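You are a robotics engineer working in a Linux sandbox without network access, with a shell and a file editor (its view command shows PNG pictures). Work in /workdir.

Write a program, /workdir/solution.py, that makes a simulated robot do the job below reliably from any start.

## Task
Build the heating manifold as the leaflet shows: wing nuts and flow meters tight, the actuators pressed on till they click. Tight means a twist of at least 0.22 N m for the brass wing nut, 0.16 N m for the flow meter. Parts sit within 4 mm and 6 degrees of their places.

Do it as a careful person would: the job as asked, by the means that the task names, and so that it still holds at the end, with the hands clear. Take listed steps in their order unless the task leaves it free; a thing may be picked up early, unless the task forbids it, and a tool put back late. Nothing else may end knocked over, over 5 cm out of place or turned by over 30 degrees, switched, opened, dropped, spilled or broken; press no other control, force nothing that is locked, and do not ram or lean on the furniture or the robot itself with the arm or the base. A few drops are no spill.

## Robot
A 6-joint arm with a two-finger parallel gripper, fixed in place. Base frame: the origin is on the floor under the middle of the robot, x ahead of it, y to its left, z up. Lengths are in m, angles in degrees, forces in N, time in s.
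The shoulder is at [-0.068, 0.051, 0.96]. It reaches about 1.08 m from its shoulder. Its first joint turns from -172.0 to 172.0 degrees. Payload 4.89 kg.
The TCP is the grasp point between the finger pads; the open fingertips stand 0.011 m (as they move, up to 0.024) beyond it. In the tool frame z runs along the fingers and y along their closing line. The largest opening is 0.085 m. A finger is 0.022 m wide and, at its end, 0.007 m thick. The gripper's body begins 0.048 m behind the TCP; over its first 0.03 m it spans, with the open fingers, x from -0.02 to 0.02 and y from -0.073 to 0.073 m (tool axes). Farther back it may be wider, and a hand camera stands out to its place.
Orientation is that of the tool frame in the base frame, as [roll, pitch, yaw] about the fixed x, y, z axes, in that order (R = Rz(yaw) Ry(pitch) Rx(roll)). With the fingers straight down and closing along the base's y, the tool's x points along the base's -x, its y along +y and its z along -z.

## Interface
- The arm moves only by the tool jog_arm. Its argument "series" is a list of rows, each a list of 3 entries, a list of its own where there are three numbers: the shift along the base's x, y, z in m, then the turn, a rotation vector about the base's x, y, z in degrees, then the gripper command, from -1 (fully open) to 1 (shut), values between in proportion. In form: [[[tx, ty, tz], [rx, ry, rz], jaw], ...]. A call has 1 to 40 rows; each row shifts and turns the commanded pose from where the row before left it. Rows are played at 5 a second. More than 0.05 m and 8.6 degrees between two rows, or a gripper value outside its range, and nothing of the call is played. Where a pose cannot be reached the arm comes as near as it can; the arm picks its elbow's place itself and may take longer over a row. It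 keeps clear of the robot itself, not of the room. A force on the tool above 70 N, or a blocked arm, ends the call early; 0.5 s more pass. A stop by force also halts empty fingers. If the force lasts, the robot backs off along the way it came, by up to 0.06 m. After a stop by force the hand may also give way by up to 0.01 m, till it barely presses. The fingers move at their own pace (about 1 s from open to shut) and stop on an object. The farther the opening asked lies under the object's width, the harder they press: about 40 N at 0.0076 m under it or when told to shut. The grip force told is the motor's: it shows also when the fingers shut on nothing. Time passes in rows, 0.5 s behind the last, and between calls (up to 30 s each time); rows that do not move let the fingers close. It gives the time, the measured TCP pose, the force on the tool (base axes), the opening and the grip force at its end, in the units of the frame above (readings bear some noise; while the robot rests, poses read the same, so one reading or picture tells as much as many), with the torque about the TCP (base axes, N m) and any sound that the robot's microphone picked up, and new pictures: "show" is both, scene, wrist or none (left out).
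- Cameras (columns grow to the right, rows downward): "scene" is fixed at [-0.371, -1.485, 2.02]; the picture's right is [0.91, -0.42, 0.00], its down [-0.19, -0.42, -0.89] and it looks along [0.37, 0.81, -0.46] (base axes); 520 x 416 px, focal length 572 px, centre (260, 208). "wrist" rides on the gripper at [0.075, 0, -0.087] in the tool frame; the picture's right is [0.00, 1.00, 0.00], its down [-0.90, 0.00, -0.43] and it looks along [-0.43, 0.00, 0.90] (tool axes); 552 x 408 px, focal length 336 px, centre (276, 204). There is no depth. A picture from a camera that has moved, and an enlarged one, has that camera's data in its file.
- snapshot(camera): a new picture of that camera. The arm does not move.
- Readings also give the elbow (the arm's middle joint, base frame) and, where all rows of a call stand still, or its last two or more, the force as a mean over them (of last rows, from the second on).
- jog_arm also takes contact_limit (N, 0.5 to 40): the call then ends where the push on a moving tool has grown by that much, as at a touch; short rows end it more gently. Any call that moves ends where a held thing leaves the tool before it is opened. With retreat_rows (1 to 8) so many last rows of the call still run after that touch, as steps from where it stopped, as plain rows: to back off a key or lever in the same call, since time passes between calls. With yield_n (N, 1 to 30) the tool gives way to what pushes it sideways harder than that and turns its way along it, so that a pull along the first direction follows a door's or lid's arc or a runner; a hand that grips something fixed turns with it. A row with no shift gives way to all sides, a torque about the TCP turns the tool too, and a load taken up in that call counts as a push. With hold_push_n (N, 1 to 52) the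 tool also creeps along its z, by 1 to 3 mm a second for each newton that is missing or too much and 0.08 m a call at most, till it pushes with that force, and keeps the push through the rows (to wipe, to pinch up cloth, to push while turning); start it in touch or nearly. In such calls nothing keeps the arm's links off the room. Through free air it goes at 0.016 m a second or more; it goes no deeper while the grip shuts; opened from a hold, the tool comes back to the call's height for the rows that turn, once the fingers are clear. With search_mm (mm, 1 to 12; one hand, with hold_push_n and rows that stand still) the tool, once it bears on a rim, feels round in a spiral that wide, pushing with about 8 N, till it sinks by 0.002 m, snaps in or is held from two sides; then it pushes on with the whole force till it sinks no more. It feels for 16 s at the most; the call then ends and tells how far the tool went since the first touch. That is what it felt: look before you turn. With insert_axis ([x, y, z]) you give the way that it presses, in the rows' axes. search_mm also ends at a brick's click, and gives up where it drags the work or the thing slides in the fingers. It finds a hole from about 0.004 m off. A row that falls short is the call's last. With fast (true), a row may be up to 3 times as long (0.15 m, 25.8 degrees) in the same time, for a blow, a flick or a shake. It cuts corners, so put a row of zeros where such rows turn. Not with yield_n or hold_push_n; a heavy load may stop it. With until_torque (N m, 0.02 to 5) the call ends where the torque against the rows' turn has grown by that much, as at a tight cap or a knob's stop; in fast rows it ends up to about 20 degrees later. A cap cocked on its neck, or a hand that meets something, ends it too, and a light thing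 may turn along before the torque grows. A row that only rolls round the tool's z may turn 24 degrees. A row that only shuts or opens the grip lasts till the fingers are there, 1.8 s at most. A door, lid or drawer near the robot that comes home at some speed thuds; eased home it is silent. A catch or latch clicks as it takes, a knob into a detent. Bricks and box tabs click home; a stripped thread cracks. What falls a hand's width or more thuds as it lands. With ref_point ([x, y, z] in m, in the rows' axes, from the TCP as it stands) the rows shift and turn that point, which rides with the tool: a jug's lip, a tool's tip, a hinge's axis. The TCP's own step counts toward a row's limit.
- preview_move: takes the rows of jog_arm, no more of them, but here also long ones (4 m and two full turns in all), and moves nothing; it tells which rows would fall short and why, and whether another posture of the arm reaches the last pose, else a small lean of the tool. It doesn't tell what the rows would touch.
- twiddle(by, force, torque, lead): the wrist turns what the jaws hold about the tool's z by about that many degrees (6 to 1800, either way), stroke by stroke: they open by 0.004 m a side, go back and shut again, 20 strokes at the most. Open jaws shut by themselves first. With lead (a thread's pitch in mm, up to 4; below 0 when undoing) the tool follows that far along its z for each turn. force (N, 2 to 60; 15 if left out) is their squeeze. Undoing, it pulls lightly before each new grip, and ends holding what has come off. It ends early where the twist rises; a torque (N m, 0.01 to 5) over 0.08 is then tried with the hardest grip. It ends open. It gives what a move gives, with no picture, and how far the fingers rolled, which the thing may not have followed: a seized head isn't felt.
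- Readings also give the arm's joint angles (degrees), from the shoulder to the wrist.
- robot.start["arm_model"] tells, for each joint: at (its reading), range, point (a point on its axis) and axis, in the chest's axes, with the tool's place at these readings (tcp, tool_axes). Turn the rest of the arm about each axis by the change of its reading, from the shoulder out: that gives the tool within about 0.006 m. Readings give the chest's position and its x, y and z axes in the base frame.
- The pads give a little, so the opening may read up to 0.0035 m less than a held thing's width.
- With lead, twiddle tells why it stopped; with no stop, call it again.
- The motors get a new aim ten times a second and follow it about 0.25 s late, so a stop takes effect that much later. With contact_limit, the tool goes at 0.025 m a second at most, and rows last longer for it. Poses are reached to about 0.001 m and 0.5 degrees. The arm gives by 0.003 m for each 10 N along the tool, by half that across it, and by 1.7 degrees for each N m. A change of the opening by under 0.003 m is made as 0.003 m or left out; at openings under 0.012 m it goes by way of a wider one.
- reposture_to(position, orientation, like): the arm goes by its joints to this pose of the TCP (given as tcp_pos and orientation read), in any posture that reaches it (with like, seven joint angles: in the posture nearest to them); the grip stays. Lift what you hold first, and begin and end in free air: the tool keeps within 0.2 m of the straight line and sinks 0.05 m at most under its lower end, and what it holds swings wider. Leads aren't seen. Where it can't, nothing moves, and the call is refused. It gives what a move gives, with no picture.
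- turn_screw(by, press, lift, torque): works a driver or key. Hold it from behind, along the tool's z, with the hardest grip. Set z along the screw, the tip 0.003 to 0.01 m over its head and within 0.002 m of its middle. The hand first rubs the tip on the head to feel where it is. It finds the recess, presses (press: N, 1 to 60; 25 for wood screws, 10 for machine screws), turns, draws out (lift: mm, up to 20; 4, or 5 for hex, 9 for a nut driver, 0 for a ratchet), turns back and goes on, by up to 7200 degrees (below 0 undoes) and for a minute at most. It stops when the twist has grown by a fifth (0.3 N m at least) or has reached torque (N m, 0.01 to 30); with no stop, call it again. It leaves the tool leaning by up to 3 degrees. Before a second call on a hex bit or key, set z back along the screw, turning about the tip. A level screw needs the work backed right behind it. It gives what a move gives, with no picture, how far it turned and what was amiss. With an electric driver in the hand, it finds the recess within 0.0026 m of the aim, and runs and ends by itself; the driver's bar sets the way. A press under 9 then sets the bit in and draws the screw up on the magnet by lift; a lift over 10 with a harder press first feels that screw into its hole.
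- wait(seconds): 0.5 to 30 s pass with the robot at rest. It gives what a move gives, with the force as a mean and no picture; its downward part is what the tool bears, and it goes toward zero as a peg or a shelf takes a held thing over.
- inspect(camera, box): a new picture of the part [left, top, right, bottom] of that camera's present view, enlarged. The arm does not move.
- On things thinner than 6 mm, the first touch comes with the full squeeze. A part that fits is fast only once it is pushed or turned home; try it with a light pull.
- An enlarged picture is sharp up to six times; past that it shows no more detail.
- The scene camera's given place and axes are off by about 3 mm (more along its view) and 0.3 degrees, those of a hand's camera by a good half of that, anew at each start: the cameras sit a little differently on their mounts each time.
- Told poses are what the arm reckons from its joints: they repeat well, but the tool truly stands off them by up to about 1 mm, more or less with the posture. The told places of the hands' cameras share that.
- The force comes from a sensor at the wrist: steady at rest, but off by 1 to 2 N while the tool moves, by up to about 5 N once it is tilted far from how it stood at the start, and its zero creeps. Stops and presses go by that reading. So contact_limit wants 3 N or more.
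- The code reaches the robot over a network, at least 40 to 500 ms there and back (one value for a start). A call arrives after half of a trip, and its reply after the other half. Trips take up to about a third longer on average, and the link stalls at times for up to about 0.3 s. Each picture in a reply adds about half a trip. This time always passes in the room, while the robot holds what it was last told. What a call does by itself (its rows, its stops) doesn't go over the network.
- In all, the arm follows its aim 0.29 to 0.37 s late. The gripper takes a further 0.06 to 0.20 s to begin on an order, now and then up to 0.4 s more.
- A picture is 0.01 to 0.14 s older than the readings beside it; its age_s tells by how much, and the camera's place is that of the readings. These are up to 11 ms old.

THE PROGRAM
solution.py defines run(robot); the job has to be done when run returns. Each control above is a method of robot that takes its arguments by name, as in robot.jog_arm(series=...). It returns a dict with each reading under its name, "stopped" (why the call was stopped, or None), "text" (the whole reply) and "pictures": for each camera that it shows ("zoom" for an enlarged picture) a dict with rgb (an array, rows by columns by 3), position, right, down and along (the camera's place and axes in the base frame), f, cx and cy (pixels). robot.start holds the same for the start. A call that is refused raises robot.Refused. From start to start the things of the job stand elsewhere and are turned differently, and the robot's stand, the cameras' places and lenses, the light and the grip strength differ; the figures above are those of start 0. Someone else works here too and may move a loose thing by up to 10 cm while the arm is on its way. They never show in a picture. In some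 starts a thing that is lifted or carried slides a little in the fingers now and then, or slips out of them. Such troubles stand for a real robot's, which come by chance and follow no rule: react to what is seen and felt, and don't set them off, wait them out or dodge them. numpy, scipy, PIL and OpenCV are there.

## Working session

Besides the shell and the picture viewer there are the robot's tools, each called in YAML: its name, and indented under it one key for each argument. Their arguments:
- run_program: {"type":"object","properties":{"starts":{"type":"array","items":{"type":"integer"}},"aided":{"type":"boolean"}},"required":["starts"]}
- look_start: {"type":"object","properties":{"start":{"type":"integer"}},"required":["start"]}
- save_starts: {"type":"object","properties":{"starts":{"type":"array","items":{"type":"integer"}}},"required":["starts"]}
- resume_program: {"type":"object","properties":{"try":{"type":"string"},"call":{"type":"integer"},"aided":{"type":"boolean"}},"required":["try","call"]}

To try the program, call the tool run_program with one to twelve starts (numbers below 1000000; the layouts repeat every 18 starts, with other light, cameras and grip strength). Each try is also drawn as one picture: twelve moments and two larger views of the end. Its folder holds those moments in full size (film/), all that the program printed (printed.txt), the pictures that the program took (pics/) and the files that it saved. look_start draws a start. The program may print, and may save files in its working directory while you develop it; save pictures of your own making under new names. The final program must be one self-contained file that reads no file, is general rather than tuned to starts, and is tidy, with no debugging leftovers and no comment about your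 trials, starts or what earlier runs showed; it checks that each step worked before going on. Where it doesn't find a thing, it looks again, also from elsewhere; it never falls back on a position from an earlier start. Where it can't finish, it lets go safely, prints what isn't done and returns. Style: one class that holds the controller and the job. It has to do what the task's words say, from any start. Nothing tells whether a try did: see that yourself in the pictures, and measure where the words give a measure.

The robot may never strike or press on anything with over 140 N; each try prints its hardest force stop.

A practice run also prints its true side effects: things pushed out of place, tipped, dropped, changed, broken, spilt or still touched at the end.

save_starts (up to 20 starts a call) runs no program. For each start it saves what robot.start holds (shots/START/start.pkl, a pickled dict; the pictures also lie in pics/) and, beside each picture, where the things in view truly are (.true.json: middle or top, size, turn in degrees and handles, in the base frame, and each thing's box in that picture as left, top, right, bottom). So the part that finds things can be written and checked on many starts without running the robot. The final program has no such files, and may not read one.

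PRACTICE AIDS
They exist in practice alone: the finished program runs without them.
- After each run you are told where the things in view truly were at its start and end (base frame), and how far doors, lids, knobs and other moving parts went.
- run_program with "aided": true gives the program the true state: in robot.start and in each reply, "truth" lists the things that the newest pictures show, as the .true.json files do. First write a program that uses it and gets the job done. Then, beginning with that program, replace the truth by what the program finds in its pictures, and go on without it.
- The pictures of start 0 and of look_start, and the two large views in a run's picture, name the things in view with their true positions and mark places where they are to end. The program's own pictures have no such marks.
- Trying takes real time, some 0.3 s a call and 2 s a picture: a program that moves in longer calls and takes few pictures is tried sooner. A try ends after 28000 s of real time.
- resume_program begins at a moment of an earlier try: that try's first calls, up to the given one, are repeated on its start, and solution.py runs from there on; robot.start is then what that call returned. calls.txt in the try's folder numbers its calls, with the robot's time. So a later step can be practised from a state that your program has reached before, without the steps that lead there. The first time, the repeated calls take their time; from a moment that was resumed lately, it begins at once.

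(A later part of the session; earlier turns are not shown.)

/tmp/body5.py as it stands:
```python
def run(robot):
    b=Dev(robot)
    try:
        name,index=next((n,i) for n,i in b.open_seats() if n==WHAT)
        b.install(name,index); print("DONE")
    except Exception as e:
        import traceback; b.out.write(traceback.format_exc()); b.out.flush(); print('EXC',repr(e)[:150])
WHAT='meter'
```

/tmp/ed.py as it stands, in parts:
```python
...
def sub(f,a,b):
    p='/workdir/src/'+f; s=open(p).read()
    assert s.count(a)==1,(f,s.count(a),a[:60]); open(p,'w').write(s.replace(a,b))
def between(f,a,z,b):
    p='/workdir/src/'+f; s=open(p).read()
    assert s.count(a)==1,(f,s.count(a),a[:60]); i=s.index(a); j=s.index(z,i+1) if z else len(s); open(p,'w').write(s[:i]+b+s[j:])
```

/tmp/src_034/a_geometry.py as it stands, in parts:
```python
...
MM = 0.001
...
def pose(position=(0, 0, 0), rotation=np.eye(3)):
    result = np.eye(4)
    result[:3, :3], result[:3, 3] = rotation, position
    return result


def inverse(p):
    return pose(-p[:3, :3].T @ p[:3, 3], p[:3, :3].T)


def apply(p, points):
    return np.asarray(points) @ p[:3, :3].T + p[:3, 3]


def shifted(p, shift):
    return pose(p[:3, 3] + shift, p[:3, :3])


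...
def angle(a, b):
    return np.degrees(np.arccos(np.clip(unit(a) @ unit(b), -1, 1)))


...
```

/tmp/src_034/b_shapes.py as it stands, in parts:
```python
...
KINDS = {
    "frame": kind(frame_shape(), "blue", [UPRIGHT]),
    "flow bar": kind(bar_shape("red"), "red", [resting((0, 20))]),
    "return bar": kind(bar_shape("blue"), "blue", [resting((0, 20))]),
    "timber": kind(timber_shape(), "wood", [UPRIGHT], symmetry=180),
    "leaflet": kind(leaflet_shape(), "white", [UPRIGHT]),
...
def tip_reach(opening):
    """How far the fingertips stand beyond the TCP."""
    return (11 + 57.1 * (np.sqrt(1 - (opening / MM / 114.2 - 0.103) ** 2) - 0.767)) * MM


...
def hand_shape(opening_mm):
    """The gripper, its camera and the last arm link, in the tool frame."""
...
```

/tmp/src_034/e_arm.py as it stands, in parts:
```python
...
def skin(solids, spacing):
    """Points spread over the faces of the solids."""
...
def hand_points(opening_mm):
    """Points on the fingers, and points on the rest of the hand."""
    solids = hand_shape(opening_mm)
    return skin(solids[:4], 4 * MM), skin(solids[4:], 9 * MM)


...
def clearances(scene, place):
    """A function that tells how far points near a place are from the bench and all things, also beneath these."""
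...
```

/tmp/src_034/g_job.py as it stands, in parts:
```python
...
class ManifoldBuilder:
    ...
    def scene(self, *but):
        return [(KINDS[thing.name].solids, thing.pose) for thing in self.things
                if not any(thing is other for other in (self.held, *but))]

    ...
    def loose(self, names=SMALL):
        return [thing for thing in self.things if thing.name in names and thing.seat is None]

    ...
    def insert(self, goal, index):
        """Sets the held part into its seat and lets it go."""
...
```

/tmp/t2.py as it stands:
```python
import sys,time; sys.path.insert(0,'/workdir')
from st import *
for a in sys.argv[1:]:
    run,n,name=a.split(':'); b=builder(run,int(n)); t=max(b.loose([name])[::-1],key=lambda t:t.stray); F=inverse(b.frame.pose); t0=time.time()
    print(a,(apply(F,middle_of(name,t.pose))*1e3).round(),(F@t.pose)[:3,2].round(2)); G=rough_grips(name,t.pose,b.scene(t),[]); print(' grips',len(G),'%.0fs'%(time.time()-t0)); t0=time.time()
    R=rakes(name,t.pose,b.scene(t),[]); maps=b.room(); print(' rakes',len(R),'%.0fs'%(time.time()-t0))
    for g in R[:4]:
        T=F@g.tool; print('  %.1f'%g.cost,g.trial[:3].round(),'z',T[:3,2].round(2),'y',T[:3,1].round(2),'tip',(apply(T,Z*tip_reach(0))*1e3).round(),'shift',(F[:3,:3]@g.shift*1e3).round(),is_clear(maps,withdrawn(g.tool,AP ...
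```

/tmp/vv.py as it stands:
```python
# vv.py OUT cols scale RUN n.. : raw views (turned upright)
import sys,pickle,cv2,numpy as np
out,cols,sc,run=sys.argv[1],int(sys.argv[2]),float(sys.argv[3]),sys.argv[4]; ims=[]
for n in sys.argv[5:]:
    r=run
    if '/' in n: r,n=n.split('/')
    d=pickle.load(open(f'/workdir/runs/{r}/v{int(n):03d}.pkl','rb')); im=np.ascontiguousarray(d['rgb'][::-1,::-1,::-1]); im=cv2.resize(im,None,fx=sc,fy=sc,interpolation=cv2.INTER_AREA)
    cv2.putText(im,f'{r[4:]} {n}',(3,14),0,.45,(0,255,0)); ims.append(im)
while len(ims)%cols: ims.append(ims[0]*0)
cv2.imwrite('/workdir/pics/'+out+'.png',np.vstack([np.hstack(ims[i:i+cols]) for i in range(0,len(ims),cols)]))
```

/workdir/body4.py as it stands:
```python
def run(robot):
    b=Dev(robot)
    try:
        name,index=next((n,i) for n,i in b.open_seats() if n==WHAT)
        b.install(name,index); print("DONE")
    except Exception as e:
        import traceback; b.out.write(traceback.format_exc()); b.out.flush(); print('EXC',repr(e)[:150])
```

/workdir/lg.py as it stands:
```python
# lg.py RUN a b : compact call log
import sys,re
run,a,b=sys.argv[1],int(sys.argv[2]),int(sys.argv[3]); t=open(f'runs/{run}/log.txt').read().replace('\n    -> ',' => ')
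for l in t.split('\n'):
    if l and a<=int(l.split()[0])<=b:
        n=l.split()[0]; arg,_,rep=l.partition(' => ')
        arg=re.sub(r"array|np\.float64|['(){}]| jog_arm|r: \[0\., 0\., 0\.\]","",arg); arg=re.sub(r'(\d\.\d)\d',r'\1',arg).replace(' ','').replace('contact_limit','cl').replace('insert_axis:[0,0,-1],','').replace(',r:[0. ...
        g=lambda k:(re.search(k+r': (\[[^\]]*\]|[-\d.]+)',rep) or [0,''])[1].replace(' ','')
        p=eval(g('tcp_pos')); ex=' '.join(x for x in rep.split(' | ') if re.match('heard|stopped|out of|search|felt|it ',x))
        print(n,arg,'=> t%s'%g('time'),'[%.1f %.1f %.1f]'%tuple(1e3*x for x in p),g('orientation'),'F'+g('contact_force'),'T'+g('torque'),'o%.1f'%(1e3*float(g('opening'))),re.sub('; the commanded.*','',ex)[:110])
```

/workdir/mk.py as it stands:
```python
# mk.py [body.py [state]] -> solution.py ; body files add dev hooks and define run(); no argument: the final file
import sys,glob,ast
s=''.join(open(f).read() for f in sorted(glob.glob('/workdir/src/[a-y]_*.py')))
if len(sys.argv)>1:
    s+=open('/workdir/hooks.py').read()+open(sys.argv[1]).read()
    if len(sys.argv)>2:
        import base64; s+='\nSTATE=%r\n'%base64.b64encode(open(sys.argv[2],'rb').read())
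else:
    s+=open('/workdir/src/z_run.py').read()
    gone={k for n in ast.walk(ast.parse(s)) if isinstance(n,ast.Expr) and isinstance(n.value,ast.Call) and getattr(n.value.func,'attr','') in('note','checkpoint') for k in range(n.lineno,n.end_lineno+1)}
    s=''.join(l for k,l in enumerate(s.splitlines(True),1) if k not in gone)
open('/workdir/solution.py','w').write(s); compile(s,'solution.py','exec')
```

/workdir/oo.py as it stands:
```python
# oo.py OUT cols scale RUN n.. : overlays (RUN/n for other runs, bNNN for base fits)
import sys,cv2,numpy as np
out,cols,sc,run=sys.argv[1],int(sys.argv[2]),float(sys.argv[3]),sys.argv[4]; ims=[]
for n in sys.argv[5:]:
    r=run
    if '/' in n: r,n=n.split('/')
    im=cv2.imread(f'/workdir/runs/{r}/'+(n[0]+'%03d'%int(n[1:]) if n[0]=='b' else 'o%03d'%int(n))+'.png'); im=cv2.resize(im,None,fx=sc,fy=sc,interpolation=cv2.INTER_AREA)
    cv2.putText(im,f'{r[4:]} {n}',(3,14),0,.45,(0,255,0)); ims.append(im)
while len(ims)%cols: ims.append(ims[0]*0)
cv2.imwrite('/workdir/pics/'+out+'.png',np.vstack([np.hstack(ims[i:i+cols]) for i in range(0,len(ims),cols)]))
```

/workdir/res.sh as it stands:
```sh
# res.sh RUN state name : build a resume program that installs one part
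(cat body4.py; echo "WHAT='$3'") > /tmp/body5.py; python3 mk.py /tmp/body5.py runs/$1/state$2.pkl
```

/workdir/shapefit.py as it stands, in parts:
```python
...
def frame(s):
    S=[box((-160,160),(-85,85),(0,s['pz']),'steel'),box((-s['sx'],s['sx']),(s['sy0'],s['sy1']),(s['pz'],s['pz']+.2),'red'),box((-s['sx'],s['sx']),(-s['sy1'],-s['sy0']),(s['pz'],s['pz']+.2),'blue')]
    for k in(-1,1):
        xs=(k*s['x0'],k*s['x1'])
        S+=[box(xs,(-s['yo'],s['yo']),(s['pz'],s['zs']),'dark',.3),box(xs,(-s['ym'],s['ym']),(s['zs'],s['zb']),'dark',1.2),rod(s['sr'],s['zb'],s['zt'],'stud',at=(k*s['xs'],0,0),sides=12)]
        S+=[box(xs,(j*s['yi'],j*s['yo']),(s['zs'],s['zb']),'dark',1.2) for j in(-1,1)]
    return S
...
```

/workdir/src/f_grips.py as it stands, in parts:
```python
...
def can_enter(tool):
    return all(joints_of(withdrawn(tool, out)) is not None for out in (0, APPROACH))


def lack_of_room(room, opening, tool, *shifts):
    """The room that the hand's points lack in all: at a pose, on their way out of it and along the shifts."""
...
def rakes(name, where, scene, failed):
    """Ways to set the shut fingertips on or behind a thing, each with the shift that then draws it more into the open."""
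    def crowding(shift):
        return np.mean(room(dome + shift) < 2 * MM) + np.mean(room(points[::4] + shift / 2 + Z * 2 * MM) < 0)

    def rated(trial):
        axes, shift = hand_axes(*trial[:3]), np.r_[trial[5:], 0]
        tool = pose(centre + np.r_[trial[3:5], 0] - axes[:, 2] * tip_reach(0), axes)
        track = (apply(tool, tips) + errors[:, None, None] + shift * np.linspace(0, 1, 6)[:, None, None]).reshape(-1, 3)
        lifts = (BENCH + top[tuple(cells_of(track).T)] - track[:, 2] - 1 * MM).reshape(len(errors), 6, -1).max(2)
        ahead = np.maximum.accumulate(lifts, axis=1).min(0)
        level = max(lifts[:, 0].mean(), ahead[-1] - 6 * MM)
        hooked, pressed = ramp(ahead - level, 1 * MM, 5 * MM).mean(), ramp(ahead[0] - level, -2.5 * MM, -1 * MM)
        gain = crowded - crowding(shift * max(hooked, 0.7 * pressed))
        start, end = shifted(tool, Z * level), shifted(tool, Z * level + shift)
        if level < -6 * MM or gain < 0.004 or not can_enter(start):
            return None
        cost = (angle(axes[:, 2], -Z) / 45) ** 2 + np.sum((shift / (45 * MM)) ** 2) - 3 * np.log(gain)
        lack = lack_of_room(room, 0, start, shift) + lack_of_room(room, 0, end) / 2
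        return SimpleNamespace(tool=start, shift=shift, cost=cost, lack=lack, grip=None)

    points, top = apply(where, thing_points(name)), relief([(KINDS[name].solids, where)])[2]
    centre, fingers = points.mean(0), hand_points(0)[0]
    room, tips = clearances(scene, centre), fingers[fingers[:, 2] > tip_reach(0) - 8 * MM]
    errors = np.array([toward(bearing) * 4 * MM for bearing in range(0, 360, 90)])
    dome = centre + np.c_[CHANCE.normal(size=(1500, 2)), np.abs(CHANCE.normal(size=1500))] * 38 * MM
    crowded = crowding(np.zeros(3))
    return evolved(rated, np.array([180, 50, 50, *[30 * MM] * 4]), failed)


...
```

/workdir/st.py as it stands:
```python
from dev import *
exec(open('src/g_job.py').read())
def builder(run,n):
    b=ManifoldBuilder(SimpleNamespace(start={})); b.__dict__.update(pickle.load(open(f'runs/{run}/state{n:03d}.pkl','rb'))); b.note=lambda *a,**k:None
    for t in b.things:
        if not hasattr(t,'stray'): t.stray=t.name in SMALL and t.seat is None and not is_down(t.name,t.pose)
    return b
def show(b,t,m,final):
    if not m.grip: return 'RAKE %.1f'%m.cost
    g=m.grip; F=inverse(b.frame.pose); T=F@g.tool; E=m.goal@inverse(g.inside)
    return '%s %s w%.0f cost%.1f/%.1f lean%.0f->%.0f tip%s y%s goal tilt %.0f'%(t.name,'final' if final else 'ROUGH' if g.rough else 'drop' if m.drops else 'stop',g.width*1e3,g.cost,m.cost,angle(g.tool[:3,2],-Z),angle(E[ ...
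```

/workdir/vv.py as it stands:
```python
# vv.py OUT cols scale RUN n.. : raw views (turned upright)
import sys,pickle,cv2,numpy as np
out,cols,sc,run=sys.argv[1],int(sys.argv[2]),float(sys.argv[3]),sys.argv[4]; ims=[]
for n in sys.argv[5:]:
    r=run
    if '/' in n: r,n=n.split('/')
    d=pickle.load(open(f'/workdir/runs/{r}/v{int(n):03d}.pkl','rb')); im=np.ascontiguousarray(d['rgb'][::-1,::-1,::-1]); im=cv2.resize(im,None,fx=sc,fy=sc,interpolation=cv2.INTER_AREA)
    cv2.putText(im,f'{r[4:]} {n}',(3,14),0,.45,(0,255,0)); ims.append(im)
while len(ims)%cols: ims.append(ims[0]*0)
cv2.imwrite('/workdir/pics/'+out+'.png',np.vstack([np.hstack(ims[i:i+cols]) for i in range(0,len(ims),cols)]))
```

```bash
cd /workdir && export OMP_NUM_THREADS=1 OPENBLAS_NUM_THREADS=1 && python3 oo.py rk 2 1.0 035_start42 555 721; python3 vv.py rk2 3 0.7 035_start42 547 549 551 553 555 721
```

```text
(no output)
```

View /workdir/pics/rk2.png

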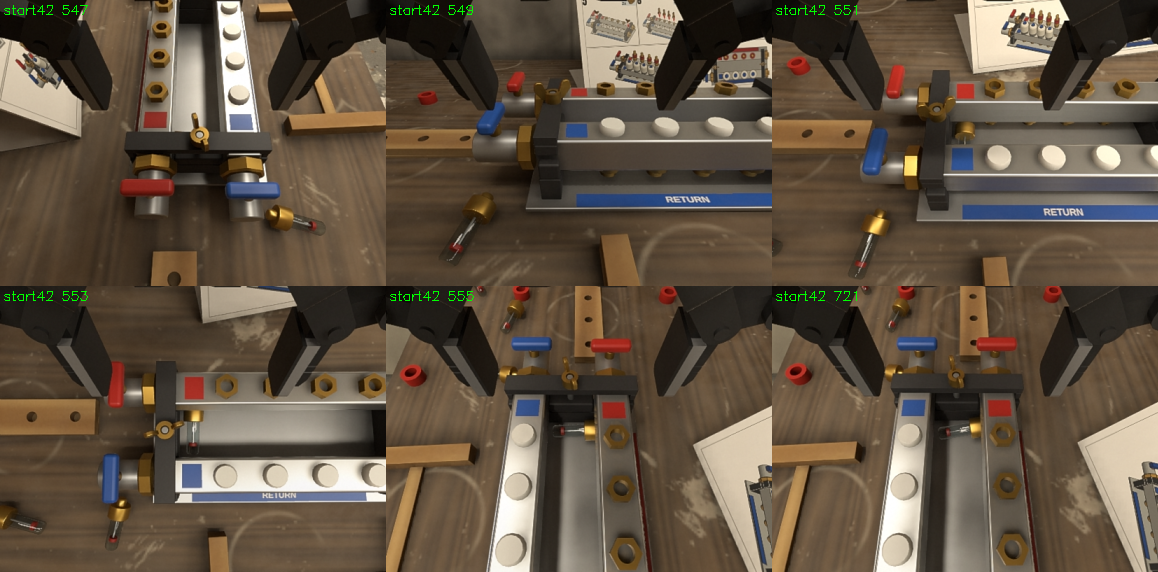

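```bash
cd /workdir && sh res.sh 031_start38 578 ring
```

```text
(no output)
```

resume_program:
  try: "031_start38"
  call: 578

```text
start 38: the program ran to its end; ended at 1477 s after 22 calls; force stops 0; side effects: none; picture: runs/036_start38/film.png
truly, at the start (base frame, m): manifold frame middle [0.565, 0.611, 0.785], turned -45.0 degrees; flow bar middle [0.386, 0.478, 0.78], turned -48.0 degrees; return bar middle [0.443, 0.53, 0.78], turned -48.0 degrees; bar clamp middle [0.908, 0.532, 0.75], turned 19.0 degrees; bar clamp middle [0.703, 0.301, 0.75], turned -46.0 degrees; lock ring middle [0.128, 0.723, 0.747], turned 84.0 degrees; lock ring middle [0.11, 0.792, 0.747], turned -76.0 degrees; lock ring middle [0.627, 0.733, 0.747], turned -112.0 degrees; lock ring middle [0.193, 0.765, 0.747], turned -122.0 degrees; brass wing nut middle [0.608, 0.29, 0.748], turned -62.0 degrees; brass wing nut middle [0.537, 0.304, 0.748], turned 2.0 degrees; flow meter middle [0.255, 0.715, 0.752], turned -177.0 degrees; valve actuator middle [0.791, 0.254, 0.761], turned 35.0 degrees; flow meter middle [0.515, 0.843, 0.752], turned -30.0 degrees; valve actuator middle [0.685, 0.191, 0.761], turned -56.0 degrees; flow meter middle [0.169, 0.906, 0.752], turned 31.0 degrees
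truly, at the end (base frame, m): manifold frame middle [0.565, 0.611, 0.785], turned -45.0 degrees; flow bar middle [0.583, 0.655, 0.794], turned -45.0 degrees; return bar middle [0.52, 0.593, 0.794], turned -45.0 degrees; bar clamp middle [0.66, 0.516, 0.809], turned -46.0 degrees; bar clamp middle [0.47, 0.708, 0.809], turned 135.0 degrees; lock ring middle [0.542, 0.696, 0.843], turned 60.0 degrees; lock ring middle [0.581, 0.724, 0.752], turned -111.0 degrees; lock ring middle [0.293, 0.67, 0.753], turned -19.0 degrees; lock ring middle [0.577, 0.661, 0.843], turned -153.0 degrees; brass wing nut middle [0.66, 0.515, 0.83], turned 37.0 degrees; brass wing nut middle [0.47, 0.706, 0.83], turned 35.0 degrees; flow meter middle [0.542, 0.696, 0.843], turned -115.0 degrees; valve actuator middle [0.791, 0.254, 0.761], turned 35.0 degrees; flow meter middle [0.613, 0.625, 0.843], turned 38.0 degrees; valve actuator middle [0.685, 0.191, 0.761], turned -56.0 degrees; flow meter middle [0.648, 0.59, 0.843], turned -121.0 degrees
DONE
```

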